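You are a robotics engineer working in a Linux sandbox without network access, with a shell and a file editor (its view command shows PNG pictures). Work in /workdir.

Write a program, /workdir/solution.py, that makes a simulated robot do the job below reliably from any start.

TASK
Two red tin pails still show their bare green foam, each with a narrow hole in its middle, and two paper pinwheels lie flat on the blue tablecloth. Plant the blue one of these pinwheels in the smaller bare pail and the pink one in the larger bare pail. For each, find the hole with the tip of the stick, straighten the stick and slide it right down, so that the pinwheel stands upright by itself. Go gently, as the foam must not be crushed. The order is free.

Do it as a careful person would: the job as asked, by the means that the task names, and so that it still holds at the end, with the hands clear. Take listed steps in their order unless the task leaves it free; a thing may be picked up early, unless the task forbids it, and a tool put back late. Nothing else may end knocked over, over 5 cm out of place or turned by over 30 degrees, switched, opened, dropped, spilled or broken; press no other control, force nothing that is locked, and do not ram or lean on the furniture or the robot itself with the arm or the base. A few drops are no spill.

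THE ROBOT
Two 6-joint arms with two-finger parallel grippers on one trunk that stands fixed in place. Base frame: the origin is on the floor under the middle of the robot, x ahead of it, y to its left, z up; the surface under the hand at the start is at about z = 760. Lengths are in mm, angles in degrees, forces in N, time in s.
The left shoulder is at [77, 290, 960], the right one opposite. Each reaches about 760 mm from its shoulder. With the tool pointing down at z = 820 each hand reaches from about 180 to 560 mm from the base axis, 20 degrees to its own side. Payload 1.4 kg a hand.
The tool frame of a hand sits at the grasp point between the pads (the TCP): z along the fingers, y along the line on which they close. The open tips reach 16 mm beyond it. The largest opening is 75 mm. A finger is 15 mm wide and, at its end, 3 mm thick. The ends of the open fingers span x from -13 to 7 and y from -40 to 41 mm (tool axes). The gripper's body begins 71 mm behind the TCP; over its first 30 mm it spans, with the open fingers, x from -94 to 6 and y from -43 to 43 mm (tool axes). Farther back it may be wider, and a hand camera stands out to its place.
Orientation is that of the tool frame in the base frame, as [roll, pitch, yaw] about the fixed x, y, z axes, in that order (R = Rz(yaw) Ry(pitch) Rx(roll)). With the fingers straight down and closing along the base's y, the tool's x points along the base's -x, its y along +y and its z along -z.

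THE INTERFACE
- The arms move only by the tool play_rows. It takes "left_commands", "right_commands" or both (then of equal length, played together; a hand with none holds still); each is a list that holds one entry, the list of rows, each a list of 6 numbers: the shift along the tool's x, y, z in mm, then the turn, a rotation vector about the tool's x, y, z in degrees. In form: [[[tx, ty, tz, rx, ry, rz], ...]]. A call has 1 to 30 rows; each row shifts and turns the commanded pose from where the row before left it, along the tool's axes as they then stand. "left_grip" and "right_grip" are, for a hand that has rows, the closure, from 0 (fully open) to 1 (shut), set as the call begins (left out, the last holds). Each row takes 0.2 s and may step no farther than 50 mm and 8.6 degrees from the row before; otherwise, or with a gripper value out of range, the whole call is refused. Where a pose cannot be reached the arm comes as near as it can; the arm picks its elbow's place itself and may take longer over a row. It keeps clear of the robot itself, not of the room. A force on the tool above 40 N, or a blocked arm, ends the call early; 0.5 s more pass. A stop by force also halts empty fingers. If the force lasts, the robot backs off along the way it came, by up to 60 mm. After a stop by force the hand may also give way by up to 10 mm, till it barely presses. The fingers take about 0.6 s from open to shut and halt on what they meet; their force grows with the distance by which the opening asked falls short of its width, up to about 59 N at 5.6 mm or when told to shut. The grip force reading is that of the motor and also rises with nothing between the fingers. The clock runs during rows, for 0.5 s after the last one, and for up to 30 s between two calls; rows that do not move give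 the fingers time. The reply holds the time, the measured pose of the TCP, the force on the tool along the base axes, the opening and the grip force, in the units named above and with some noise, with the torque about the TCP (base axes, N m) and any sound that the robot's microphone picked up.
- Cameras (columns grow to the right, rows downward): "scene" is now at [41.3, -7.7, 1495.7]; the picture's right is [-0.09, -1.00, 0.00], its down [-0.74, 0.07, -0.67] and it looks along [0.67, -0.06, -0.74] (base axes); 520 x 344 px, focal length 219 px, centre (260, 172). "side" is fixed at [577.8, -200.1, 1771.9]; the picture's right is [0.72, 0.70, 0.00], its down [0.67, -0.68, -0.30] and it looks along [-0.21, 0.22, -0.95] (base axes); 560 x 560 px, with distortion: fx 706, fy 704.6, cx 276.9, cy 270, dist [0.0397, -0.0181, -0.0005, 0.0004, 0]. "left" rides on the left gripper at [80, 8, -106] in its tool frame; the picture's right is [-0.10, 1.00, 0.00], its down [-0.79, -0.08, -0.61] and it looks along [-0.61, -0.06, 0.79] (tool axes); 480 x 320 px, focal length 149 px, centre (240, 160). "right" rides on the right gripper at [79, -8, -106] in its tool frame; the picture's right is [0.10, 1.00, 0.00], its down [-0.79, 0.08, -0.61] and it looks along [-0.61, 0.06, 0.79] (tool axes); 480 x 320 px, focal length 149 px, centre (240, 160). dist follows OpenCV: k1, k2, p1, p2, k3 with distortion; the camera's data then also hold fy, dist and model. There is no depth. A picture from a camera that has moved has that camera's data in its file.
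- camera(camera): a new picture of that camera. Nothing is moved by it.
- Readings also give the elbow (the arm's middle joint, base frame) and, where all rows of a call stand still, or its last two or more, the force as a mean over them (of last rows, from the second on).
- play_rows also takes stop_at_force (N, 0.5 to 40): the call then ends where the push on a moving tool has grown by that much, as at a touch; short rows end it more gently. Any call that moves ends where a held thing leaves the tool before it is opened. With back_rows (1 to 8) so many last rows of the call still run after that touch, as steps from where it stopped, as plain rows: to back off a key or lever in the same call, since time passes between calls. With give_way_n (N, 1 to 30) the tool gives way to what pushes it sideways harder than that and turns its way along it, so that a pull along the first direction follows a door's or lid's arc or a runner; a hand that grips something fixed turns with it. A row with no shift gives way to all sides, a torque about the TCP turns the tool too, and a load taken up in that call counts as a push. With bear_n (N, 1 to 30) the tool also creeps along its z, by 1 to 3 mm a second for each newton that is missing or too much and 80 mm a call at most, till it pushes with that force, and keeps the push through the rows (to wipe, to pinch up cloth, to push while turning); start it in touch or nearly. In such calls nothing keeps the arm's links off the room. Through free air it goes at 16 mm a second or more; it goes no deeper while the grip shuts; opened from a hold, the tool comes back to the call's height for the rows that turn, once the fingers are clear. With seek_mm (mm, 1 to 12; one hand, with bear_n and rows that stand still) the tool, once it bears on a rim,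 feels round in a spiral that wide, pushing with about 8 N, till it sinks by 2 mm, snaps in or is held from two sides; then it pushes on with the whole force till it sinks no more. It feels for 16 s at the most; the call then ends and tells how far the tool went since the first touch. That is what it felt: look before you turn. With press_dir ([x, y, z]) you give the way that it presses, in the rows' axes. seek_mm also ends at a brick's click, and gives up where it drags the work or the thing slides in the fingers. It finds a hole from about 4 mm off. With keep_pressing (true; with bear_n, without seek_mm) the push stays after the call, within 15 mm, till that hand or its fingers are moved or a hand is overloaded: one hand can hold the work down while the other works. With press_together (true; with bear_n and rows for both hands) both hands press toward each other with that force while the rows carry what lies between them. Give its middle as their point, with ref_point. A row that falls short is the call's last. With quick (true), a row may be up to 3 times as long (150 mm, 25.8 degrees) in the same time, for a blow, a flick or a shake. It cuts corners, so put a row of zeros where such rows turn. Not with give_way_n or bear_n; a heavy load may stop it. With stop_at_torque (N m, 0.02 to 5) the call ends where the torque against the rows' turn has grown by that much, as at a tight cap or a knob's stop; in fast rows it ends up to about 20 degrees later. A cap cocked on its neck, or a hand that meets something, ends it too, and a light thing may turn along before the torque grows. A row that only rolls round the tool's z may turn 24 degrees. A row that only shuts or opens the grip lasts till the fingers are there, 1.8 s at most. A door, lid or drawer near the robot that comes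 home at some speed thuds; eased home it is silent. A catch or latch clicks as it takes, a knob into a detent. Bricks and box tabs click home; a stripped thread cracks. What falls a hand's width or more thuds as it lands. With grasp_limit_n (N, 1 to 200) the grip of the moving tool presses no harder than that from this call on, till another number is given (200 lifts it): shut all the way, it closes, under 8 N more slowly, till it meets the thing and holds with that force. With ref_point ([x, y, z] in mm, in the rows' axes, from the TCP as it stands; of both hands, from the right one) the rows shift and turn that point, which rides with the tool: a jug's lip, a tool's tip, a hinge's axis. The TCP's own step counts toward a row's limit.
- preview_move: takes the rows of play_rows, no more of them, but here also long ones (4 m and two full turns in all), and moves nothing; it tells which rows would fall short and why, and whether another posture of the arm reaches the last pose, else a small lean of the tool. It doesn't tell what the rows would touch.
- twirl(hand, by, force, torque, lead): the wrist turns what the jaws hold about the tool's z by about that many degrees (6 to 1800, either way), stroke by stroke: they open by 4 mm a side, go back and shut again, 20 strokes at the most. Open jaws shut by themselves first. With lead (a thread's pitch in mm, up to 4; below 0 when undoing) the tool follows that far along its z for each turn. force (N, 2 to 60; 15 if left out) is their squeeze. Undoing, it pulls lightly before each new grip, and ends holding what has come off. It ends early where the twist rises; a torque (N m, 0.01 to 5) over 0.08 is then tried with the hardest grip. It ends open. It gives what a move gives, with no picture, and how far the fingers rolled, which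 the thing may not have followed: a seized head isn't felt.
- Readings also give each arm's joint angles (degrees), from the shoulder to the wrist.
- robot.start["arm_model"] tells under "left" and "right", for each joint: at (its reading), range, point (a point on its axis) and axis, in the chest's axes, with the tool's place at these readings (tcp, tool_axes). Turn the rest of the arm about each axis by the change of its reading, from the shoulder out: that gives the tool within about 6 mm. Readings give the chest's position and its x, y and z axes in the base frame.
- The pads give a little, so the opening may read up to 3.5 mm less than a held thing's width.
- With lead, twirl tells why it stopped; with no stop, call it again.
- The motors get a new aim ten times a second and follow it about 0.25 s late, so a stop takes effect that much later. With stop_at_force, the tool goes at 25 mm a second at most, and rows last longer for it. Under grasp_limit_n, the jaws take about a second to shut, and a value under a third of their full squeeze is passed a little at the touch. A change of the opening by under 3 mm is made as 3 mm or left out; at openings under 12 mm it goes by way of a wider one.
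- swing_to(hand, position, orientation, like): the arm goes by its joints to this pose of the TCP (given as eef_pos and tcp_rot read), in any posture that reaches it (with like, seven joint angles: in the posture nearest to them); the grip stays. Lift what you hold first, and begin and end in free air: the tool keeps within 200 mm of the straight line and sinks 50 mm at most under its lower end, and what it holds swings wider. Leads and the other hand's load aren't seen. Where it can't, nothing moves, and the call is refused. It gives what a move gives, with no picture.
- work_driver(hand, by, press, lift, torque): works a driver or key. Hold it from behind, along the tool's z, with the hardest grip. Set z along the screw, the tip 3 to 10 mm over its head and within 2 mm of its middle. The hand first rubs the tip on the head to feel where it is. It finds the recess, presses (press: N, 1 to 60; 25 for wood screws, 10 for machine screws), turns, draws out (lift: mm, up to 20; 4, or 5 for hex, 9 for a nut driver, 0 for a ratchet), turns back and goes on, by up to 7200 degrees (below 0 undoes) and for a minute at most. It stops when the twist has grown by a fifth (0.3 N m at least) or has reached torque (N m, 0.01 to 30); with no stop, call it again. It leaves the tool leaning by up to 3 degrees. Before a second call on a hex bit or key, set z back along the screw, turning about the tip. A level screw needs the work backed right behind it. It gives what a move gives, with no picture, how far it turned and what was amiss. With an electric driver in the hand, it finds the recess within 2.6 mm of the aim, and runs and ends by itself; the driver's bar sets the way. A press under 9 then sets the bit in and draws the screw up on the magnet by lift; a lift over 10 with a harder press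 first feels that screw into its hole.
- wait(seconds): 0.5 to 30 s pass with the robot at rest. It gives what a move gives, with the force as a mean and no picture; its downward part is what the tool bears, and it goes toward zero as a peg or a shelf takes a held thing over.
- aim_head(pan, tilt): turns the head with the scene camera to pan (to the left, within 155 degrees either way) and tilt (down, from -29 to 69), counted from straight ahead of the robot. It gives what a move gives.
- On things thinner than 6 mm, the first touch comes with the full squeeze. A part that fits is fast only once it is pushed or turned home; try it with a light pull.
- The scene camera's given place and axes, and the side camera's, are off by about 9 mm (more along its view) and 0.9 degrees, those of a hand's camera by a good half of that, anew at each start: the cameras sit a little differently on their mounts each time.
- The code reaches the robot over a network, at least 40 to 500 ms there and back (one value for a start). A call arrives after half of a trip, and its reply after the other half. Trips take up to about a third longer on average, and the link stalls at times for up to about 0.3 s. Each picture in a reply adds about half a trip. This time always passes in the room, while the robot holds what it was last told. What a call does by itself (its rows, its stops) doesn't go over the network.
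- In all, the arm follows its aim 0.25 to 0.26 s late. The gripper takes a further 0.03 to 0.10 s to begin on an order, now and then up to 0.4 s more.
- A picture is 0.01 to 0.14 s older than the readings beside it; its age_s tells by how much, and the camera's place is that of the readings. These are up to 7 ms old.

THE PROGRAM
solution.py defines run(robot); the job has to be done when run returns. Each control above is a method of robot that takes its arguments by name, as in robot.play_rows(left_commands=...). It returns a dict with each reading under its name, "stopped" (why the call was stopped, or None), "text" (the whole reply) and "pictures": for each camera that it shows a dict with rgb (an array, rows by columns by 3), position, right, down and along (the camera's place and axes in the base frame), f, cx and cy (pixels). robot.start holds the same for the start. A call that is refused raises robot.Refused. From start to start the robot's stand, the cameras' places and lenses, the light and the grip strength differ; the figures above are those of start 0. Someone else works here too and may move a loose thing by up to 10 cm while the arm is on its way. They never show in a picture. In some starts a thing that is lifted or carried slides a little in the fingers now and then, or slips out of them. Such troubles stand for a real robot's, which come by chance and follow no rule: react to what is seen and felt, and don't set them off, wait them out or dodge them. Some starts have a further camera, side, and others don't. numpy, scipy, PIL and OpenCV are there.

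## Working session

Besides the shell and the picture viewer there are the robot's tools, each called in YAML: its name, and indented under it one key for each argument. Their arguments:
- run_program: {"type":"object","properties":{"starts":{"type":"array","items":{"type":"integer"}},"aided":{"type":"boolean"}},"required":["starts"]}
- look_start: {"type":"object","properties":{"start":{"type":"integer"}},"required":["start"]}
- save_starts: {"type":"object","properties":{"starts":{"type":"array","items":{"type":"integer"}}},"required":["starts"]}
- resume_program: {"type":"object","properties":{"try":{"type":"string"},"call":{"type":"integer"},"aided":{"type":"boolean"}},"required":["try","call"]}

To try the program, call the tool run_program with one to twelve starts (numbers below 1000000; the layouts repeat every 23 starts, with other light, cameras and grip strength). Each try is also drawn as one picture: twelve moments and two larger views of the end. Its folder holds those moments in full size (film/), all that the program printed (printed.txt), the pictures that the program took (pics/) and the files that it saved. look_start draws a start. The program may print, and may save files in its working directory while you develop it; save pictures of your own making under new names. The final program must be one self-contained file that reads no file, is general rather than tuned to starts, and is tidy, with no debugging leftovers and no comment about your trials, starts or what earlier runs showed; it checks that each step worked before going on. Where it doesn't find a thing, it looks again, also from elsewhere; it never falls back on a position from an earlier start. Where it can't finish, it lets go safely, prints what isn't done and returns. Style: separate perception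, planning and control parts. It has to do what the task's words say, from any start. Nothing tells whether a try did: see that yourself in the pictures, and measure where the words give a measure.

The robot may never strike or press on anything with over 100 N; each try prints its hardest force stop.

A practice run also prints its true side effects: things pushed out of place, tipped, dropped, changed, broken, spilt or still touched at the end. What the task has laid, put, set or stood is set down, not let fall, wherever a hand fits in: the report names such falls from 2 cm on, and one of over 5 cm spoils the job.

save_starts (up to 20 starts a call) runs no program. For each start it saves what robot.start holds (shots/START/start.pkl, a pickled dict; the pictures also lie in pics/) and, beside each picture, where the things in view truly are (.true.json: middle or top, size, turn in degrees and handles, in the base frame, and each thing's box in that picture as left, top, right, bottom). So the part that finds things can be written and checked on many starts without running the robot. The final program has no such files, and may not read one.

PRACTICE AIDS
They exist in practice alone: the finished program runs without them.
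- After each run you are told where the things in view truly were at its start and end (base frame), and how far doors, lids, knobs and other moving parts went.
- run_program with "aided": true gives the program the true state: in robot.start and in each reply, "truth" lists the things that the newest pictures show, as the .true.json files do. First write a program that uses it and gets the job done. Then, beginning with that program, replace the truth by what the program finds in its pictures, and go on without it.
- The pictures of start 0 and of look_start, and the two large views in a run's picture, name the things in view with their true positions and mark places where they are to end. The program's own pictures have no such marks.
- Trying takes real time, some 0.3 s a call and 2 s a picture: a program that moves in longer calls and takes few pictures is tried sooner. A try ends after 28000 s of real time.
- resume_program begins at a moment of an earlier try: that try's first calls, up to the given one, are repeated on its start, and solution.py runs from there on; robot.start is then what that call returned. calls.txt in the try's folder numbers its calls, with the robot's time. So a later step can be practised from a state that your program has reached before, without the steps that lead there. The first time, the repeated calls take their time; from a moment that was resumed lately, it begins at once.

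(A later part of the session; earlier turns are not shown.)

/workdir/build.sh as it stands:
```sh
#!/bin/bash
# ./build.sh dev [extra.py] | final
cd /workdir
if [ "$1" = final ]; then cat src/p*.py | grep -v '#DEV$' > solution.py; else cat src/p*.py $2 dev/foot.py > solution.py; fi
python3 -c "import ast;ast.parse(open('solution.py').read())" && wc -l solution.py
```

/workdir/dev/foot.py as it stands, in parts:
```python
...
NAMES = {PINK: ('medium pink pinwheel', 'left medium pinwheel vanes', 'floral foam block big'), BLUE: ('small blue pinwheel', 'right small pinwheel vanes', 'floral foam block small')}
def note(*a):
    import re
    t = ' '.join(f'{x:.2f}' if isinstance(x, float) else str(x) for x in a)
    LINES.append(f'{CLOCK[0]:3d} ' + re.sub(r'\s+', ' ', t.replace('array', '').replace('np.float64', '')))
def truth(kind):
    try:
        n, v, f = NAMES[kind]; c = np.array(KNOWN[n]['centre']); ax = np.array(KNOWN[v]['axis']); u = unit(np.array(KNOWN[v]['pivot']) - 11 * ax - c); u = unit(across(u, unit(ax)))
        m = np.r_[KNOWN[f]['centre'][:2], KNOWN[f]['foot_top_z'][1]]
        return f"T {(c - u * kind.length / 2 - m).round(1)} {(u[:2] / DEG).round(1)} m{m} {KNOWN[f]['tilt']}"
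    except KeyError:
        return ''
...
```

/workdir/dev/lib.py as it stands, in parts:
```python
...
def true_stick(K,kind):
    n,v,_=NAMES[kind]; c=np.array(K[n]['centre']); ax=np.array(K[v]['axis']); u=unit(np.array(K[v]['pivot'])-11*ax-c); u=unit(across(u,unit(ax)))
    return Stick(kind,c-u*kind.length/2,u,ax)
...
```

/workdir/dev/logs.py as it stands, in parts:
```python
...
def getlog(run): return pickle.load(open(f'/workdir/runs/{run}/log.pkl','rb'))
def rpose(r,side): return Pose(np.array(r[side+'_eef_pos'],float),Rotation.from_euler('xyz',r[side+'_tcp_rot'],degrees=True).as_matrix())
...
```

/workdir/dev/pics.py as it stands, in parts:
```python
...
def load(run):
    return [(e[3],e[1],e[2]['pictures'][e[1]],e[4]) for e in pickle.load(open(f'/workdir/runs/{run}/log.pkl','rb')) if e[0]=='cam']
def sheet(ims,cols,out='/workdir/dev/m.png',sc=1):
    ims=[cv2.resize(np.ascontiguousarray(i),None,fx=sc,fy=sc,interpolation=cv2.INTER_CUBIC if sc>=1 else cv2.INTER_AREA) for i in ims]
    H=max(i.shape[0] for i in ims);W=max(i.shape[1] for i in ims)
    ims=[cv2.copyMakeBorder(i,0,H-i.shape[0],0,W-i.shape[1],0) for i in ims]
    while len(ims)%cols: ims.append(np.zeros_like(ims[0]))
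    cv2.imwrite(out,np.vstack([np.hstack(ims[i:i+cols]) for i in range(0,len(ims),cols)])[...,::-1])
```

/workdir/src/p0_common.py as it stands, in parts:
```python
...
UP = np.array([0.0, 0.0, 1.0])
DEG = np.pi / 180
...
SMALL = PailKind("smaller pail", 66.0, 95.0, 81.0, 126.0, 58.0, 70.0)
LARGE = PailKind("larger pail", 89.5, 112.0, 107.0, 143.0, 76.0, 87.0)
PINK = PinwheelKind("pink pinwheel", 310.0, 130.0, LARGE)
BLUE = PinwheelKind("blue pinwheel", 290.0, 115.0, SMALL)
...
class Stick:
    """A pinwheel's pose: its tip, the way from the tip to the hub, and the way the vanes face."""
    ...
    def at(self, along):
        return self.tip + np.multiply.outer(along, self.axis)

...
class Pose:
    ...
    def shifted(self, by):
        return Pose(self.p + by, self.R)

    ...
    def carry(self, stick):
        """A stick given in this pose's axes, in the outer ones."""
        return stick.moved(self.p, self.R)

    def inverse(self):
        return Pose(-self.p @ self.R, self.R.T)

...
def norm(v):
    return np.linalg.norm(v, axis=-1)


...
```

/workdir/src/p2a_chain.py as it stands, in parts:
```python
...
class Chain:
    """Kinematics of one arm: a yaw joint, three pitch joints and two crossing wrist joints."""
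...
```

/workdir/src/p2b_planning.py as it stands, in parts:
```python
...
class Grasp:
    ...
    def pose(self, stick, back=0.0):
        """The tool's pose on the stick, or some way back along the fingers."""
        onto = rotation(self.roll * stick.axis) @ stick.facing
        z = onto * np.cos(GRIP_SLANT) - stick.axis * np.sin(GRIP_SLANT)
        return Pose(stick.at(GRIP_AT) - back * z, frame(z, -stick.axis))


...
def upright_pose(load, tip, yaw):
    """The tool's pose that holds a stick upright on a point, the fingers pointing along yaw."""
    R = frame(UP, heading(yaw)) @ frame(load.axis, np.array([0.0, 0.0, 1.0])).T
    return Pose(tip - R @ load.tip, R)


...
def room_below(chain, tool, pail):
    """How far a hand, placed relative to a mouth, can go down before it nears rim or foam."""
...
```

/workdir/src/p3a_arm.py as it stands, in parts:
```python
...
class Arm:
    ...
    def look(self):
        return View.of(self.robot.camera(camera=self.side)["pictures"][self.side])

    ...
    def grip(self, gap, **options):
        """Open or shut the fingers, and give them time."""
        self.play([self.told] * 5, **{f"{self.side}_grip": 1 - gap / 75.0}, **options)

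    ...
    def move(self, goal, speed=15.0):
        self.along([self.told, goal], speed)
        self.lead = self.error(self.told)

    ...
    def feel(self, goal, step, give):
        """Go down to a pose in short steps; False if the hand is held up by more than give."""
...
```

```bash
cd /workdir && grep -v ' steer ' runs/014_start3/notes.txt | cut -c1-260 | tail -50; cat dev/lib.py dev/logs.py dev/t7.py dev/pics.py dev/view.py; ls runs runs/014_start3
```

```text
  4 survey {'larger pail': ([506.34, 87.47, 873.03]), 'smaller pail': ([ 527.69, -178.15, 855.7 ])} {'blue pinwheel': (([ 348.81, -100.39, 764. ]), ([ 0.09, -0.98, 0.18])), 'pink pinwheel': (([436.7, 98.7, 764. ]), ([-0.13, 0.98, 0.18]))}
  4 grasp Grasp(side='left', roll=(-0.4188790204786391), cost=(122.88569706035491))
  7 stick [ 21.41 -14.05 0. ] 1.08
 10 stick [-0.27 4.49 0. ] 0.93
 12 stick [-0.05 1.36 0. ] 0.95
 23 stick [-0.07 1.92 0. ] 0.95
 24 shut 6.70 [-3.16 0.83 7.7 ]
 25 load [84.34 3.84 57.23] [-0.83 -0.04 -0.56] 6.70
 27 load [88.59 2.65 50.49] [-0.87 -0.03 -0.49] 6.70
 29 load [88.58 2.76 50.49] [-0.87 -0.03 -0.5 ] 6.70
 32 load [88.52 2.2 50.63] [-0.87 -0.02 -0.5 ] 6.70
 33 foam [28.71 3.78 -0.4 ] -60.00 [ 64.09 32.08 89.67 60.85 131.81 -85.32] [ -4.36 -1.27 101.48 42.95 38.85 -43.96]
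 37 sight [-102.72 128.18 85.5 ] [ 0.02 -2.75] read [427.7 217.4 956.91] T [-110.6 141.5 93.8] [ 6.9 -10.5] m[530. 90. 872.] 0
 39 sight [-26.27 50.23 51.03] [-0.92 0.75] read [502.06 138.65 925.84] T [-35. 64.6 61.3] [ 6.3 -7.6] m[530. 90. 872.] 0
 42 two [-8.09 15.64 11.18] True True [(0.98), (0.87)] [521.79 75.89 865.9 ] load [87.58 2.85 29.81] [-0.95 0.01 -0.31] [ 2.07 -1.31 0.02]
 42 sight [-14.2 22.6 36.38] [ 7.58 -9.09] read [514.64 112.18 910.4 ] T [-14.4 22.9 36.2] [ 7.5 -8.8] m[530. 90. 872.] 0
 67 two [ 0.37 -0.55 -0.15] False True [(0.95), (1.0)] [522.27 75.54 866.79] load [87.52 2.89 30.49] [-0.95 0.01 -0.31] [ 1.54 -1.16 0.08]
 67 sight [ 1.15 -3.58 15.97] [-0.62 0.78] read [529.6 88.89 889.79] T [ 0.6 -4.8 15. ] [-0.6 1.1] m[530. 90. 872.] 0
 75 two [-0.1 0.52 0.21] True False [(0.96), (0.99)] [521.94 75.36 866.25] load [87.48 3.06 29.95] [-0.95 0.01 -0.31] [ 1.66 -1.29 0.05]
 75 sight [-0.92 -0.71 5.95] [-0.46 0.32] read [527.8 92.61 880.14] T [-2. -2.3 5. ] [-0. 0.8] m[530. 90. 872.] 0
 79 two [ 0.11 -0.14 -0.26] True False [(0.96), (0.99)] [522.07 75.31 866.2 ] load [87.67 3.08 30.2 ] [-0.95 0. -0.31] [ 1.59 -1.36 0.03]
 79 sight [ 0.18 -0.45 3.42] [-0.31 0.26] read [529.03 93. 877.57] T [ 0.6 -0.7 3. ] [-0.2 0.6] m[530. 90. 872.] 0
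 86 ENTER 0 [-2.33 0.8 0.57] T [ 3.1 -0.1 -1. ] [-0.4 0.4] m[530. 90. 872.] 0
 91 two [-0.24 0.2 0.32] True True [(0.95), (1.0)] [522.35 75.73 866.76] load [87.46 2.97 29.82] [-0.95 0.01 -0.31] [ 1.74 -1.2 0.01]
 91 sight [ 0.11 1.21 10.59] [ 0.3 -0.25] read [528.67 94.06 885.47] T [ 1.5 0.4 10. ] [0.2 0.2] m[530. 90. 872.] 0
 98 two [0.01 0.06 0.02] True True [(0.96), (0.99)] [522.68 75.86 867.07] load [87.45 3.01 29.77] [-0.95 0.01 -0.31] [ 1.76 -1.24 -0. ]
 98 sight [-0.16 1.21 7.97] [-0.32 -0.02] read [527.92 92.88 882.61] T [1.6 1.5 7. ] [-0.6 0.2] m[530. 90. 872.] 0
112 two [ 0.04 -0.07 -0.04] True False [(0.96), (0.99)] [522.32 75.16 866.34] load [87.46 3.01 29.86] [-0.95 0.01 -0.32] [ 1.65 -1.33 -0.05]
112 sight [ 0.25 -0.02 6.18] [-0.95 0.25] read [527.89 91.11 880.29] T [1.1 1.1 6. ] [-0.8 -0. ] m[530. 90. 872.] 0
123 ENTER 1 [ 0.37 -0.45 8.35] T [-0.4 -1.7 -9. ] [-0.2 0.6] m[530. 90. 872.] 0
125 two [0.12 0. 0. ] True False [(0.91), (0.95)] [522.12 74.98 866.45] load [87.45 3.11 29.91] [-0.95 0.01 -0.31] [ 1.77 -2.03 0.09]
125 sight [-2.5 -1.37 -8.54] [-1.05 -0.07] read [527.4 91.58 865.77] T [-0.4 -1.7 -9. ] [-0.2 0.6] m[530. 90. 872.] 0
131 SLIDE 30 21.46 True T [ 0.5 -0.6 -30. ] [0.2 0.2] m[530. 90. 872.] 0
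132 CRASH Traceback (most recent call last): File "solution.py", line 1296, in run try: main(Recorder(robot)) ~~~~^^^^^^^^^^^^^^^^^ File "solution.py", line 1244, in run job.slide_down(holder) ~~~~~~~~~~~~~~^^^^^^^^ File "solution.py", line 1221, in slide_down
import pickle,sys,time,glob
sys.path.insert(0,'/workdir/dev')
from pics import *
for _f in sorted(glob.glob('/workdir/src/p*.py')): exec(compile(open(_f).read(),_f,'exec'))
np.set_printoptions(precision=2,suppress=True,linewidth=170)
NAMES={PINK:('medium pink pinwheel','left medium pinwheel vanes','floral foam block big'),BLUE:('small blue pinwheel','right small pinwheel vanes','floral foam block small')}
def true_stick(K,kind):
    n,v,_=NAMES[kind]; c=np.array(K[n]['centre']); ax=np.array(K[v]['axis']); u=unit(np.array(K[v]['pivot'])-11*ax-c); u=unit(across(u,unit(ax)))
    return Stick(kind,c-u*kind.length/2,u,ax)
def true_mouth(K,kind):
    t=K.get(NAMES[kind][2])
    return None if t is None else np.r_[t['centre'][:2],t['foot_top_z'][1]]
def note(*a): pass
from lib import *
def getlog(run): return pickle.load(open(f'/workdir/runs/{run}/log.pkl','rb'))
def rpose(r,side): return Pose(np.array(r[side+'_eef_pos'],float),Rotation.from_euler('xyz',r[side+'_tcp_rot'],degrees=True).as_matrix())
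def track(L,side,start=None):
    start=start or L[0][2]; C=Chain(start,side); told=rpose(L[0][2],side); out=[]
    for i,(n,kw,r,K) in enumerate(L):
        if n=='play_rows' and side+'_commands' in kw:
            for row in kw[side+'_commands'][0]:
                told=Pose(told.p+told.R@row[:3],told.R@rotation(np.array(row[3:])*DEG))
            p=rpose(r,side)
            if r['stopped']: told=p
            out.append((i,C.solve([told])[0][0]/DEG,C.solve([p])[0][0]/DEG,len(kw[side+'_commands'][0])))
    return out
from logs import *
def draw(v,foam,tr,pail,sc=2,gain=1.3):
    im=cv2.resize(np.clip(v.rgb*gain,0,255).astype(np.uint8),None,fx=sc,fy=sc,interpolation=cv2.INTER_CUBIC)
    P=lambda x:tuple(np.round((x+0.5)*sc-0.5).astype(int).tolist())
    if foam is not None:
        for r,n in((pail.foam_radius,200),(4.5,12)):
            for x in foam.view.project(foam.mouth+r*heading(np.linspace(0,6.283,n))): cv2.circle(im,P(x),0,(255,255,0),1)
    if tr is not None: cv2.line(im,P(tr.ends[0]),P(tr.ends[1]),(255,0,255),1)
    return im
if __name__=='__main__':
  L=getlog(sys.argv[1]); kind=PINK if sys.argv[2]=='p' else BLUE; ims=[]
  for i in map(int,sys.argv[3:]):
    n,kw,r,K=L[i]; c=kw['camera']; v=View.of(r['pictures'][c]); m=true_mouth(K,kind); f=locate_foam(v,kind.pail,m); ts=true_stick(K,kind)
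    tr=trace_stick(f.view,ts.moved(f.mouth-m),70,10); nn=tr.plane(f.view)
    print(i,c,f.hole_seen,round(f.misfit,2),rotvec_of(f.view.R@v.R.T)[:2]/DEG,f.mouth-m,'n',nn,'tilt',round(nn[2]/DEG,1),'res',round(nn@ts.axis/DEG,1))
    ims.append(draw(v,f,tr,kind.pail)[:400])
  sheet(ims[-4:],2)
import pickle,sys,cv2,numpy as np
def load(run):
    return [(e[3],e[1],e[2]['pictures'][e[1]],e[4]) for e in pickle.load(open(f'/workdir/runs/{run}/log.pkl','rb')) if e[0]=='cam']
def sheet(ims,cols,out='/workdir/dev/m.png',sc=1):
    ims=[cv2.resize(np.ascontiguousarray(i),None,fx=sc,fy=sc,interpolation=cv2.INTER_CUBIC if sc>=1 else cv2.INTER_AREA) for i in ims]
    H=max(i.shape[0] for i in ims);W=max(i.shape[1] for i in ims)
    ims=[cv2.copyMakeBorder(i,0,H-i.shape[0],0,W-i.shape[1],0) for i in ims]
    while len(ims)%cols: ims.append(np.zeros_like(ims[0]))
    cv2.imwrite(out,np.vstack([np.hstack(ims[i:i+cols]) for i in range(0,len(ims),cols)])[...,::-1])
import sys, cv2, numpy as np
# view.py out scale cols file[:x0,y0,x1,y1] ...
out,sc,cols=sys.argv[1],float(sys.argv[2]),int(sys.argv[3]); ims=[]
for a in sys.argv[4:]:
    f,_,c=a.partition(':'); im=cv2.imread(f)
    if c: x0,y0,x1,y1=map(int,c.split(',')); im=im[y0:y1,x0:x1]
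    im=cv2.resize(im,None,fx=sc,fy=sc,interpolation=cv2.INTER_CUBIC if sc>=1 else cv2.INTER_AREA)
    cv2.putText(im,f.split('/')[-1][:-4],(3,12),0,0.4,(0,255,255),1); ims.append(im)
H=max(i.shape[0] for i in ims);W=max(i.shape[1] for i in ims)
ims=[cv2.copyMakeBorder(i,0,H-i.shape[0],0,W-i.shape[1],0) for i in ims]
while len(ims)%cols: ims.append(np.zeros_like(ims[0]))
cv2.imwrite(out,np.vstack([np.hstack(ims[i:i+cols]) for i in range(0,len(ims),cols)]))
runs:
003_start0
004_start0
005_start0
006_start0
007_start0
008_start0
009_start1
009_start2
009_start3
009_start4
009_start5
009_start6
010_start3
011_start3
012_start3
013_start3
014_start3

runs/014_start3:
calls.txt
film
film.png
log.pkl
notes.txt
pics
printed.txt
solution.py
```

```bash
cd /workdir && tail -3 runs/014_start3/notes.txt | cut -c1-900; cd dev && python3 -c "
from logs import *
L=getlog('014_start3')
ims=[]
for i in (111,112,124,125,132):
    n,kw,r,K=L[i]; c=kw['camera']; ims.append(np.asarray(r['pictures'][c]['rgb'])); print(i,c)
sheet(ims,3)
"
```

```text
131 steer left [527.33 91.2 844.95] [-0.09 0.37 -0.64] [-0.15 0.45 -0.07] [ 0.72 -0.84 -5.62] [-0.3 0.5 0.9]
131 SLIDE 30 21.46 True T [ 0.5 -0.6 -30. ] [0.2 0.2] m[530. 90. 872.] 0
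132 CRASH Traceback (most recent call last): File "solution.py", line 1296, in run try: main(Recorder(robot)) ~~~~^^^^^^^^^^^^^^^^^ File "solution.py", line 1244, in run job.slide_down(holder) ~~~~~~~~~~~~~~^^^^^^^^ File "solution.py", line 1221, in slide_down stick = self.sight(holder, tip_free=False) File "solution.py", line 1162, in sight foam = self.find_foam(holder, pail) File "solution.py", line 1156, in find_foam raise Trouble(f"the {arm.side} hand doesn't see the {pail.name}") <run_path>.Trouble: the left hand doesn't see the larger pail 
111 left
112 right
124 left
125 right
132 left
```

View /workdir/dev/m.png

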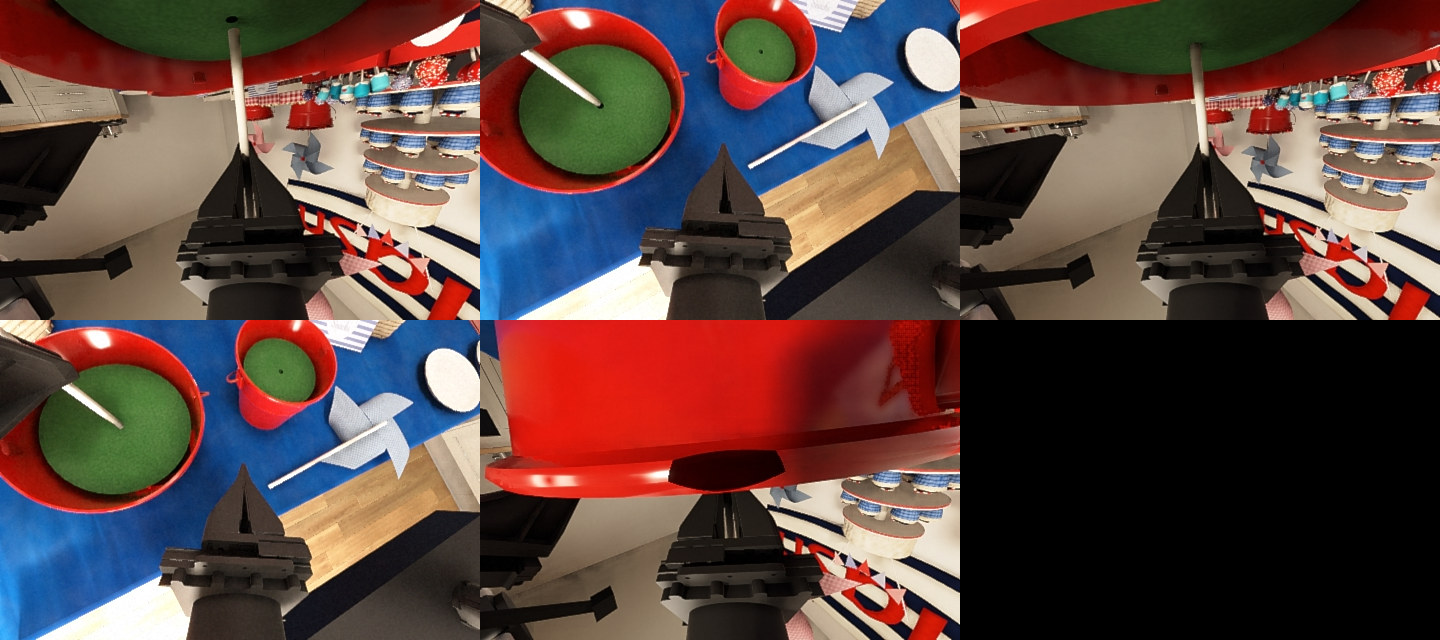

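```bash
cd /workdir/dev && cat > t9.py <<'E'
from logs import *
for run in sys.argv[1:]:
    L=getlog(run); print(run); last={}; prev=None
    for i,e in enumerate(L):
        n,kw,r,K=e
        for s in ('left','right'):
            if s+'_eef_pos' in r: last[s]=(rpose(r,s),r[s+'_opening'],r[s+'_gripper_force'])
        if n!='camera': continue
        for kind,s in ((PINK,'left'),(BLUE,'right')):
            if NAMES[kind][0] not in K or NAMES[kind][1] not in K: continue
            p,o,f=last[s]
            t=p.inverse().carry(true_stick(K,kind))
            g=t.at(-t.tip@t.axis)
            if norm(g)<30: print(i,kw['camera'],kind.name[:4],'open',o,f,'tip',t.tip,'L',round(-t.tip@t.axis,1),'slant',round(np.arcsin(-t.axis[2])/DEG,1),'grip',g,'face',t.facing, 'z',p.p[2])
E
python3 t9.py 014_start3 013_start3 2>&1 | cut -c1-200 | head -60
```

```text
014_start3
12 left pink open 36.1 0.1 tip [83.2   0.04 74.2 ] L 107.9 slant 27.2 grip [-12.68  -3.27  24.86] face [-0.42  0.43  0.79] z 812.5
23 left pink open 36.1 0.0 tip [81.02  0.51 47.73] L 93.9 slant 27.2 grip [-2.38 -2.28  4.76] face [-0.42  0.43  0.8 ] z 790.1
25 left pink open 6.7 51.8 tip [81.65  2.91 46.19] L 93.8 slant 27.1 grip [-1.82  0.45  3.53] face [-0.42  0.42  0.8 ] z 790.0
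27 left pink open 6.7 52.0 tip [86.7   2.86 36.3 ] L 94.0 slant 20.4 grip [-1.33  0.65  3.51] face [-0.33  0.38  0.86] z 810.5
29 left pink open 6.7 52.0 tip [86.28  4.05 35.19] L 93.2 slant 20.4 grip [-1.06  1.86  2.72] face [-0.33  0.38  0.87] z 938.1
32 left pink open 6.7 52.2 tip [89.65  2.26 30.09] L 94.5 slant 16.7 grip [-0.87 -0.13  2.9 ] face [-0.28  0.35  0.89] z 1058.9
33 left pink open 6.7 52.2 tip [89.65  2.26 30.09] L 94.5 slant 16.7 grip [-0.87 -0.13  2.9 ] face [-0.28  0.35  0.89] z 1058.9
37 left pink open 6.7 52.1 tip [89.84  1.37 32.25] L 95.4 slant 17.4 grip [-1.17 -0.78  3.8 ] face [-0.29  0.35  0.9 ] z 1059.7
39 left pink open 6.7 51.9 tip [89.76  3.87 31.73] L 95.2 slant 17.5 grip [-1.    1.58  3.04] face [-0.29  0.33  0.9 ] z 1027.7
41 left pink open 6.7 51.8 tip [89.47  4.21 30.73] L 94.6 slant 17.3 grip [-0.87  1.54  2.64] face [-0.29  0.33  0.9 ] z 1001.5
42 right pink open 6.7 51.8 tip [89.47  4.21 30.73] L 94.6 slant 17.3 grip [-0.87  1.54  2.64] face [-0.29  0.33  0.9 ] z 1001.5
66 left pink open 6.7 52.2 tip [89.11  1.99 34.88] L 95.5 slant 17.7 grip [-1.88 -0.05  5.89] face [-0.29  0.32  0.9 ] z 982.4
67 right pink open 6.7 52.2 tip [89.11  1.99 34.88] L 95.5 slant 17.7 grip [-1.88 -0.05  5.89] face [-0.29  0.32  0.9 ] z 982.4
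74 left pink open 6.7 51.5 tip [89.23  0.92 35.08] L 95.7 slant 17.8 grip [-1.86 -0.71  5.84] face [-0.29  0.33  0.9 ] z 972.6
75 right pink open 6.7 51.5 tip [89.23  0.92 35.08] L 95.7 slant 17.8 grip [-1.86 -0.71  5.84] face [-0.29  0.33  0.9 ] z 972.6
78 left pink open 6.7 52.0 tip [88.95  2.69 34.75] L 95.4 slant 17.9 grip [-1.78  0.31  5.48] face [-0.3   0.32  0.9 ] z 970.3
79 right pink open 6.7 52.0 tip [88.95  2.69 34.75] L 95.4 slant 17.9 grip [-1.78  0.31  5.48] face [-0.3   0.32  0.9 ] z 970.3
90 left pink open 6.7 52.3 tip [89.35  3.73 35.2 ] L 95.9 slant 17.8 grip [-1.92  1.32  5.88] face [-0.3   0.32  0.9 ] z 977.9
91 right pink open 6.7 52.3 tip [89.35  3.73 35.2 ] L 95.9 slant 17.8 grip [-1.92  1.32  5.88] face [-0.3   0.32  0.9 ] z 977.9
97 left pink open 6.7 52.2 tip [89.93  5.64 33.71] L 96.1 slant 17.7 grip [-1.53  2.72  4.51] face [-0.3   0.33  0.9 ] z 975.0
98 right pink open 6.7 52.2 tip [89.93  5.64 33.71] L 96.1 slant 17.7 grip [-1.53  2.72  4.51] face [-0.3   0.33  0.9 ] z 975.0
111 left pink open 6.7 52.3 tip [89.12  5.81 32.08] L 94.8 slant 17.3 grip [-1.29  3.13  3.84] face [-0.29  0.33  0.9 ] z 972.7
112 right pink open 6.7 52.3 tip [89.12  5.82 32.07] L 94.8 slant 17.3 grip [-1.29  3.13  3.84] face [-0.29  0.33  0.9 ] z 972.7
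124 left pink open 6.7 52.5 tip [88.9   3.48 34.47] L 95.3 slant 18.0 grip [-1.67  1.39  5.05] face [-0.3   0.33  0.9 ] z 958.2
125 right pink open 6.7 52.5 tip [88.9   3.48 34.47] L 95.3 slant 18.0 grip [-1.67  1.39  5.05] face [-0.3   0.33  0.9 ] z 958.2
132 left pink open 6.7 51.9 tip [89.25  5.08 33.75] L 95.4 slant 17.8 grip [-1.55  2.43  4.6 ] face [-0.3   0.33  0.9 ] z 937.4
013_start3
12 left pink open 36.1 0.1 tip [80.89 -2.26 74.75] L 106.7 slant 28.2 grip [-13.06  -1.34  24.28] face [-0.44  0.35  0.82] z 813.8
24 left pink open 36.1 0.1 tip [83.81 -0.22 48.01] L 96.5 slant 28.0 grip [-1.41  0.78  2.66] face [-0.44  0.34  0.83] z 789.7
26 left pink open 6.7 52.1 tip [84.28  3.48 47.01] L 96.5 slant 27.8 grip [-1.08  1.27  1.98] face [-0.45  0.33  0.83] z 788.7
28 left pink open 6.7 52.1 tip [84.9   2.98 47.03] L 97.1 slant 27.6 grip [-1.1   0.66  2.07] face [-0.44  0.33  0.83] z 808.6
30 left pink open 6.7 51.9 tip [90.55  4.79 31.25] L 95.8 slant 17.1 grip [-1.01  2.12  3.07] face [-0.29  0.27  0.92] z 935.1
33 left pink open 6.7 52.2 tip [95.73  0.86 27.02] L 99.4 slant 13.2 grip [-0.99 -1.02  4.31] face [-0.22  0.28  0.93] z 1057.4
34 left pink open 6.7 52.2 tip [95.73  0.86 27.02] L 99.4 slant 13.2 grip [-0.99 -1.02  4.31] face [-0.22  0.28  0.93] z 1057.4
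38 left pink open 6.7 52.0 tip [94.94  1.97 27.14] L 98.6 slant 13.1 grip [-1.1  -0.32  4.74] face [-0.22  0.28  0.93] z 1057.8
```

```bash
cd /workdir && sed -n 1,40p runs/014_start3/notes.txt | cut -c1-200; sed -n 20,36p runs/014_start3/calls.txt | cut -c1-200
```

```text
  4 survey {'larger pail': ([506.34, 87.47, 873.03]), 'smaller pail': ([ 527.69, -178.15, 855.7 ])} {'blue pinwheel': (([ 348.81, -100.39, 764. ]), ([ 0.09, -0.98, 0.18])), 'pink pinwheel': (([436.7, 
  4 grasp Grasp(side='left', roll=(-0.4188790204786391), cost=(122.88569706035491))
  7 stick [ 21.41 -14.05 0. ] 1.08
  8 steer left [406.5 201.9 846.6] [4.85 1.06 1.24] [ 0.17 -0.52 -0.04] [ 1.85 -0.17 -0.7 ] [-2.7 -0.6 0.6]
  9 steer left [410.4 202.1 848.4] [ 0.95 0.86 -0.56] [ 0.29 0.15 -0.03] [ 2.52 0.43 -1.09] [-3.3 0.7 0.7]
 10 stick [-0.27 4.49 0. ] 0.93
 11 steer left [427.6 198.9 812.5] [-0.51 -1.79 0.26] [-0.01 0.06 -0.07] [ 2.16 -0.83 -0.91] [-1.9 0.5 0.9]
 12 stick [-0.05 1.36 0. ] 0.95
 13 steer left [433.5 192.5 796.4] [ 1.13 1.08 -0.31] [0.09 0.16 0.18] [ 2.95 -0.07 -1.12] [-3.2 1.5 1.6]
 14 steer left [434.3 191.9 793.8] [ 0.7 -0.08 -0.33] [ 0.01 -0.07 0.05] [ 3.23 -0.1 -1.12] [-2.7 1.6 2.1]
 15 steer left [435.9 191.1 789.8] [0.6 0.03 0.75] [ 0.02 -0.05 0.08] [ 3.47 -0.09 -1.21] [-3.1 0.6 2.5]
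 16 steer left [437.3 190.3 787.7] [ 0.7 0.15 -0.08] [0.04 0.07 0.08] [ 3.75 -0.03 -1.02] [-2.7 0.4 2.2]
 17 steer left [437.8 190.1 787.2] [ 1.7 -0.34 -2.5 ] [ 0.05 -0.01 0.13] [ 4.43 -0.17 -1.02] [-9.7 1.5 8.3]
 18 steer left [438.3 190. 786.9] [ 2.7 -0.92 -5.13] [ 0.14 -0.57 0.11] [ 5.51 -0.54 -1.02] [-7.4 5. 8.4]
 19 steer left [440.6 190. 788.9] [-2.3 0. 1.5] [ 0.2 0.09 -0.23] [ 3.9 -0.54 0.03] [-1.3 0.6 0.6]
 20 steer left [440.2 189.2 788.4] [-1.9 0.8 2. ] [-0.1 -0.09 -0.17] [2.57 0.02 1.43] [-0.6 -0.1 -1.3]
 21 steer left [439.8 189.5 788.3] [-1.5 0.5 2.1] [-0.1 -0.09 -0.17] [1.52 0.37 2.9 ] [ 2.2 0.4 -1.8]
 22 steer left [438.9 190.1 790.1] [-0.6 -0.1 0.3] [-0.1 0. -0.2] [1.1 0.3 3.11] [ 3.7 0. -2. ]
 23 stick [-0.07 1.92 0. ] 0.95
 24 shut 6.70 [-3.16 0.83 7.7 ]
 25 load [84.34 3.84 57.23] [-0.83 -0.04 -0.56] 6.70
 27 load [88.59 2.65 50.49] [-0.87 -0.03 -0.49] 6.70
 29 load [88.58 2.76 50.49] [-0.87 -0.03 -0.5 ] 6.70
 32 load [88.52 2.2 50.63] [-0.87 -0.02 -0.5 ] 6.70
 33 foam [28.71 3.78 -0.4 ] -60.00 [ 64.09 32.08 89.67 60.85 131.81 -85.32] [ -4.36 -1.27 101.48 42.95 38.85 -43.96]
 37 sight [-102.72 128.18 85.5 ] [ 0.02 -2.75] read [427.7 217.4 956.91] T [-110.6 141.5 93.8] [ 6.9 -10.5] m[530. 90. 872.] 0
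 38 steer left [502.06 138.65 925.84] [ 0.86 -1.8 -2.42] [0.21 0.49 0.55] [ 3.88 -1.73 -0.62] [-5.6 0.4 -1.5]
 39 sight [-26.27 50.23 51.03] [-0.92 0.75] read [502.06 138.65 925.84] T [-35. 64.6 61.3] [ 6.3 -7.6] m[530. 90. 872.] 0
 40 steer left [522.47 96.14 899.61] [ 1.86 -0.8 1.2 ] [-0.09 -0.47 0.24] [ 5.18 -2.29 0.22] [-4.8 1.6 -1.7]
 42 two [-8.09 15.64 11.18] True True [(0.98), (0.87)] [521.79 75.89 865.9 ] load [87.58 2.85 29.81] [-0.95 0.01 -0.31] [ 2.07 -1.31 0.02]
 42 sight [-14.2 22.6 36.38] [ 7.58 -9.09] read [514.64 112.18 910.4 ] T [-14.4 22.9 36.2] [ 7.5 -8.8] m[530. 90. 872.] 0
 43 steer left [520.16 110.72 913.12] [-4.73 0.21 -3.96] [-0.15 0.79 -0.01] [ 2.81 -2.19 -0.97] [0.1 0.5 1.3]
 44 steer left [519.4 110.5 908.27] [-3.18 -0.83 -0.36] [-0.36 0.29 -0.27] [ 1.22 -2.6 -1.08] [ 2.7 -0.8 0.8]
 45 steer left [516.97 108.73 901.73] [ 0.03 -0.31 4.94] [-0.34 -0.49 -0.52] [ 1.24 -2.76 0.41] [ 3.6 -0.6 1.4]
 46 steer left [516.94 107.63 901.14] [ 0.86 -0.47 4.29] [-0.45 -0.78 -0.25] [ 1.67 -2.99 1.69] [3.8 0.4 0.1]
 47 steer left [518.14 105.09 901.17] [0.44 0.82 3.01] [-0.11 -0.33 -0.21] [ 1.89 -2.58 2.6 ] [ 6.3 -0.4 1.2]
 48 steer left [518.73 103.63 900.16] [0.65 1.02 2.78] [-0.13 -0.39 -0.2 ] [ 2.21 -2.07 3.43] [ 2.3 -1.1 0.1]
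 49 steer left [519.75 102.57 900.25] [0.42 0.83 1.45] [-0.21 -0.38 0.02] [ 2.42 -1.66 3.86] [4. 0. 1.]
 50 steer left [520.61 101.75 899.82] [0.34 0.39 0.63] [-0.22 -0.12 -0.23] [ 2.59 -1.46 4.05] [ 2.3 -0.5 0.4]
 51 steer left [521.45 99.43 899.61] [ 0.29 1.45 -0.4 ] [ 0.11 -0.17 0.13] [ 2.74 -0.74 3.93] [ 4.1 -0.9 -0.2]
20 38.1 s play_rows
21 38.9 s play_rows
22 39.7 s play_rows
23 39.8 s camera
24 41.8 s play_rows
25 41.9 s camera
26 44.3 s play_rows
27 44.4 s camera
28 49.5 s play_rows
29 49.6 s camera
30 58.9 s play_rows
31 61.9 s play_rows
32 62.0 s camera
33 62.2 s camera
34 65.2 s play_rows
35 71.8 s play_rows
36 75.2 s play_rows
```

```bash
cd /workdir && cat > dev/x1.py <<'E'

REPLAY=('014_start3',131)
def experiment(job):
    h=job.arms['left']; w=job.arms['right']
    for d in (15,15,10,8,6,6):
        free=h.feel(h.pose.shifted(-d*UP),step=3,give=4)
        w.look(); note('DOWN',d,free,h.pose.p,h.force,truth(PINK))
        if not free: break
    h.look()
    h.grip(30); w.look(); note('open',truth(PINK))
    h.load=None
    h.move(h.told.shifted(-110*h.told.R[:,2]),speed=8); w.look(); h.look(); note('away',truth(PINK))
E
./build.sh dev dev/x1.py
```

```text
1314 solution.py
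```

resume_program:
  try: "014_start3"
  call: 131
  aided: true

```text
start 3: the program ran to its end; ended at 203 s after 33 calls; force stops 0; side effects: pail c is still touched; picture: runs/015_start3/film.png
truly, at the start (base frame, mm): small blue pinwheel middle [382.0, -240.0, 793.0], turned 5.0 degrees; medium pink pinwheel middle [435.0, 251.0, 797.0], turned -172.0 degrees; floral foam block middle [530.0, 90.0, 818.0], turned -88.0 degrees; medium tin pail middle [530.0, 90.0, 831.0], turned -90.0 degrees; floral foam block middle [550.0, -175.0, 810.0], turned -90.0 degrees; small tin pail middle [550.0, -175.0, 823.0], turned -90.0 degrees; right small pinwheel vanes middle [393.0, -372.0, 790.0], turned to 7.3 degrees (shut 0.0, open 360.0); left medium pail handle middle [578.0, 90.0, 828.0], turned to -0.0 degrees (shut 0.0, open 276.0); right small pail handle middle [591.0, -175.0, 827.0], turned to -0.0 degrees (shut 0.0, open 266.0); left medium pinwheel vanes middle [415.0, 392.0, 793.0], turned to 9.2 degrees (shut 0.0, open 360.0)
truly, at the end (base frame, mm): small blue pinwheel middle [382.0, -240.0, 793.0], turned 5.0 degrees; medium pink pinwheel middle [521.0, 103.0, 940.0], turned 47.0 degrees; floral foam block middle [520.0, 104.0, 818.0], turned -88.0 degrees; medium tin pail middle [519.0, 108.0, 831.0], turned -90.0 degrees; left medium pail handle middle [567.0, 107.0, 828.0], turned to -0.0 degrees (shut 0.0, open 276.0); left medium pinwheel vanes middle [544.0, 82.0, 1079.0], turned to -4.5 degrees (shut 0.0, open 360.0); floral foam block middle [550.0, -175.0, 810.0], turned -90.0 degrees; small tin pail middle [550.0, -175.0, 823.0], turned -90.0 degrees; right small pail handle middle [591.0, -175.0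, 827.0], turned to -0.0 degrees (shut 0.0, open 266.0); striped menu card middle [694.0, 356.0, 802.0], turned -55.0 degrees; wrapped sailboat biscuit middle [786.0, 353.0, 831.0], turned -54.0 degrees; wrapped lifebuoy biscuit middle [787.0, 353.0, 813.0], turned -53.0 degrees; wrapped sailboat biscuit middle [785.0, 353.0, 795.0], turned -56.0 degrees; wrapped whale biscuit middle [719.0, 451.0, 831.0], turned -53.0 degrees; long woven basket middle [752.0, 402.0, 797.0], turned -55.0 degrees; wrapped lifebuoy biscuit middle [788.0, 355.0, 777.0], turned -55.0 degrees
truly, parts that move: right small pinwheel vanes turns from 0 (shut) to 360 (open) degrees: 7.3 at the start, 7.3 to 7.3 on the way, 7.3 at the end; left medium pail handle turns from 0 (shut) to 276 (open) degrees: -0 at the start, -0 to -0 on the way, -0 at the end; right small pail handle turns from 0 (shut) to 266 (open) degrees: -0 at the start, -0 to -0 on the way, -0 at the end; left medium pinwheel vanes turns from 0 (shut) to 360 (open) degrees: 9.2 at the start, -4.7 to 9.2 on the way, -4.5 at the end
```

```bash
cd /workdir && cat runs/015_start3/notes.txt | cut -c1-200
```

```text
131 steer left [527.33 91.2 844.95] [-0.09 0.37 -0.64] [-0.15 0.45 -0.07] [ 0.72 -0.84 -5.62] [-0.3 0.5 0.9]
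131 SLIDE 30 21.46 True T [ 0.5 -0.6 -30. ] [0.2 0.2] m[530. 90. 872.] 0
132 steer left [527.38 90.68 842.75] [-0.05 0.52 -0.8 ] [0.01 0.16 0.12] [ 0.7 -0.63 -5.78] [ 3.3 -0.1 0.6]
133 steer left [527.77 91.33 838.85] [-0.44 -0.13 0.1 ] [-0.02 0.02 0. ] [ 0.53 -0.68 -5.98] [-1.7 0.7 2.8]
134 steer left [527.04 90.95 836.55] [ 0.29 0.25 -0.6 ] [0.03 0.13 0.01] [ 0.64 -0.58 -5.95] [ 0.7 -0.2 1.6]
135 steer left [527.5 90.72 833.85] [-0.17 0.48 -0.9 ] [0.05 0.11 0.11] [ 0.57 -0.39 -6.11] [0.1 1. 2.7]
136 steer left [527.12 90.81 830.75] [ 0.21 0.39 -0.8 ] [-0.01 0.18 0.02] [ 0.65 -0.24 -6.33] [0.7 0.2 3.1]
137 DOWN 15 True [525.8 92.4 923.2] [0.7 0.2 3.1] T [ 1. -0. -44.] [0. 0.] m[530. 90. 872.] 0
138 steer left [526.84 91.15 828.15] [ 0.28 -0.34 -0.4 ] [ 0.03 -0.05 -0.01] [ 0.77 -0.37 -6.53] [1.2 0.1 1.9]
139 steer left [527.3 90.92 825.25] [-0.18 -0.11 -0.5 ] [ 0.05 -0.07 0.09] [ 0.7 -0.42 -6.63] [0.3 0. 1.5]
140 steer left [527.5 90.42 822.85] [-0.38 0.39 -1.1 ] [ 0.05 -0.07 0.09] [ 0.55 -0.26 -6.76] [-0.4 1.3 1.8]
141 steer left [527.6 90.93 818.45] [-0.48 -0.12 0.3 ] [ 0.05 -0.07 -0.01] [ 0.35 -0.31 -7.03] [ 0.3 -0.2 1.1]
142 steer left [527.5 90.83 815.25] [-0.38 -0.02 0.5 ] [ 0.05 -0.07 -0.01] [ 0.2 -0.32 -6.96] [0.6 0.6 2.5]
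143 DOWN 15 True [526.3 92.5 907.7] [0.6 0.6 2.5] T [ -0.1 -1.3 -60. ] [0.4 0.5] m[530. 89. 872.] 0
144 steer left [527.6 90.43 812.15] [-0.1 0.4 0.6] [0. 0. 0.] [ 0.16 -0.16 -6.83] [ 2.8 -0.6 1.3]
145 steer left [527.63 91.8 810.35] [-0.13 -0.98 -0.1 ] [-0.05 -0.11 -0.01] [ 0.11 -0.55 -6.68] [ 0.5 -0.1 0.4]
146 steer left [527.25 90.81 808.26] [ 0.25 0.02 -0.5 ] [0.01 0.16 0.02] [ 0.21 -0.54 -6.71] [0. 0.3 1.7]
147 steer left [527. 90.83 804.85] [0.5 0. 0.4] [0. 0. 0.] [ 0.41 -0.54 -6.83] [-1.2 1.1 1.5]
148 DOWN 10 True [525.8 92.5 897.3] [-1.2 1.1 1.5] T [ -0.1 -1.3 -70. ] [0.4 0.5] m[530. 89. 872.] 0
149 steer left [527.41 90.28 802.46] [-0.41 0.55 -0.27] [0.03 0.13 0.01] [ 0.24 -0.32 -6.73] [0.8 1.3 3.5]
150 steer left [527.41 90.08 801.26] [-0.41 0.75 -1.74] [0.03 0.13 0.11] [ 0.08 -0.02 -6.8 ] [-0.3 0.8 2.9]
151 steer left [526.88 90.28 797.55] [ 0.12 0.54 -0.7 ] [-0.03 0.05 0.01] [ 0.13 0.2 -6.8 ] [0.5 0.2 2.1]
152 DOWN 8 True [525.6 91.9 890. ] [0.5 0.2 2.1] T [ 0.4 -0.7 -77. ] [0.2 0.3] m[530. 89. 872.] 0
153 steer left [526.58 90.68 795.35] [ 0.3 -0.4 -0.8] [0. 0. 0.] [ 0.25 0.04 -6.97] [0.4 0.6 2. ]
154 steer left [527.71 90.68 793.46] [-0.82 -0.4 -1.91] [0.06 0.26 0.03] [-0.08 -0.12 -7.17] [0. 1.3 2.7]
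155 DOWN 6 True [526. 92.4 885.9] [0. 1.3 2.7] T [ -1.1 -1.3 -81. ] [0.4 0.5] m[530. 89. 872.] 0
156 steer left [529.3 90.51 792.68] [-1.6 0.17 -2.22] [0.23 0.37 0.03] [-0.72 -0.05 -7.65] [-0.6 0.1 3.4]
157 steer left [529.98 90.07 792.19] [-2.27 0.61 -4.73] [0.32 0.6 0.05] [-1.63 0.19 -7.65] [-2.1 0.7 4.2]
158 DOWN 6 False [527.3 92.3 884.6] [-2.1 0.7 4.2] T [ 1.1 -1.3 -81. ] [-0.8 0.8] m[532. 88. 871.] 0
161 open T [ -0.2 -0. -86. ] [ 0.5 -0.4] m[531. 87. 871.] 0
164 away T [ -1.4 0.9 -87. ] [ 0.9 -0.7] m[520. 104. 872.] 0
```

View /workdir/runs/015_start3/film.png

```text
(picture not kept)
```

```bash
cd /workdir/dev && cat > t10.py <<'E'
from logs import *
L=getlog('014_start3'); C=Chain(L[0][2],'left'); print(C.lens)
for pail in (LARGE,SMALL):
  print(pail.name,pail.hole_depth)
  for Ln in (85,92,100,108,116,124):
    row=[]
    for s in (5,10,14,18,22,26,30):
        ax=np.array([-np.cos(s*DEG),0,-np.sin(s*DEG)]); load=Stick(PINK,-Ln*ax,ax,np.array([0,0,1.]))
        tool=upright_pose(load,np.array([0,0,40.]),0.)
        row.append(room_below(C,tool,pail)-40)
    print(Ln,row)
E
python3 t10.py; python3 - <<'E'
import pickle
L=pickle.load(open('/workdir/runs/009_start1/log.pkl','rb'))
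print(len(L)); print([ (e[0], e[3] if len(e)>3 and isinstance(e[3],str) else '') for e in L if e[0]=='cam'])
E
```

```text
[  79.6     6.96 -107.35]
larger pail 87.0
85 [np.float64(-35.0), np.float64(-16.0), np.float64(54.0), np.float64(61.0), np.float64(69.0), np.float64(75.0), np.float64(74.0)]
92 [np.float64(-28.0), np.float64(-9.0), np.float64(61.0), np.float64(68.0), np.float64(76.0), np.float64(82.0), np.float64(81.0)]
100 [np.float64(-20.0), np.float64(-1.0), np.float64(69.0), np.float64(76.0), np.float64(84.0), np.float64(90.0), np.float64(89.0)]
108 [np.float64(-12.0), np.float64(7.0), np.float64(77.0), np.float64(84.0), np.float64(92.0), np.float64(98.0), np.float64(97.0)]
116 [np.float64(-4.0), np.float64(15.0), np.float64(85.0), np.float64(92.0), np.float64(100.0), np.float64(106.0), np.float64(105.0)]
124 [np.float64(4.0), np.float64(23.0), np.float64(93.0), np.float64(100.0), np.float64(108.0), np.float64(114.0), np.float64(113.0)]
smaller pail 70.0
85 [np.float64(54.0), np.float64(61.0), np.float64(66.0), np.float64(72.0), np.float64(75.0), np.float64(75.0), np.float64(74.0)]
92 [np.float64(61.0), np.float64(68.0), np.float64(73.0), np.float64(79.0), np.float64(82.0), np.float64(82.0), np.float64(81.0)]
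100 [np.float64(69.0), np.float64(76.0), np.float64(81.0), np.float64(87.0), np.float64(90.0), np.float64(90.0), np.float64(89.0)]
108 [np.float64(77.0), np.float64(84.0), np.float64(89.0), np.float64(95.0), np.float64(98.0), np.float64(98.0), np.float64(97.0)]
116 [np.float64(85.0), np.float64(92.0), np.float64(97.0), np.float64(103.0), np.float64(106.0), np.float64(106.0), np.float64(105.0)]
124 [np.float64(93.0), np.float64(100.0), np.float64(105.0), np.float64(111.0), np.float64(114.0), np.float64(114.0), np.float64(113.0)]
73
[('cam', 'survey'), ('cam', 'h1'), ('cam', 'h2'), ('cam', 'near'), ('cam', 'at'), ('cam', 'shut'), ('cam', 'lift'), ('cam', 'turn'), ('cam', 'turn'), ('cam', 'over'), ('cam', 'over'), ('cam', 'hov25'), ('cam', 'hov25'), ('cam', 'hov10'), ('cam', 'hov10'), ('cam', 'survey'), ('cam', 'h1'), ('cam', 'h2'), ('cam', 'near'), ('cam', 'at'), ('cam', 'shut'), ('cam', 'lift'), ('cam', 'turn'), ('cam', 'turn'), ('cam', 'over'), ('cam', 'over'), ('cam', 'hov25'), ('cam', 'hov25'), ('cam', 'hov10'), ('cam', 'hov10'), ('cam', 'survey')]
```

```bash
cd /workdir/dev && python3 -c "
from logs import *
L=getlog('015_start3')
ims=[]
for i in (152,158,159,161,163,164):
    n,kw,r,K=L[i]; c=kw['camera']; ims.append(np.asarray(r['pictures'][c]['rgb'])[:240,:320] if c=='right' else np.asarray(r['pictures'][c]['rgb'])[:240,80:400]); print(i,c)
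sheet(ims,3,sc=1.5)
"
```

```text
152 right
158 right
159 left
161 right
163 right
164 left
```

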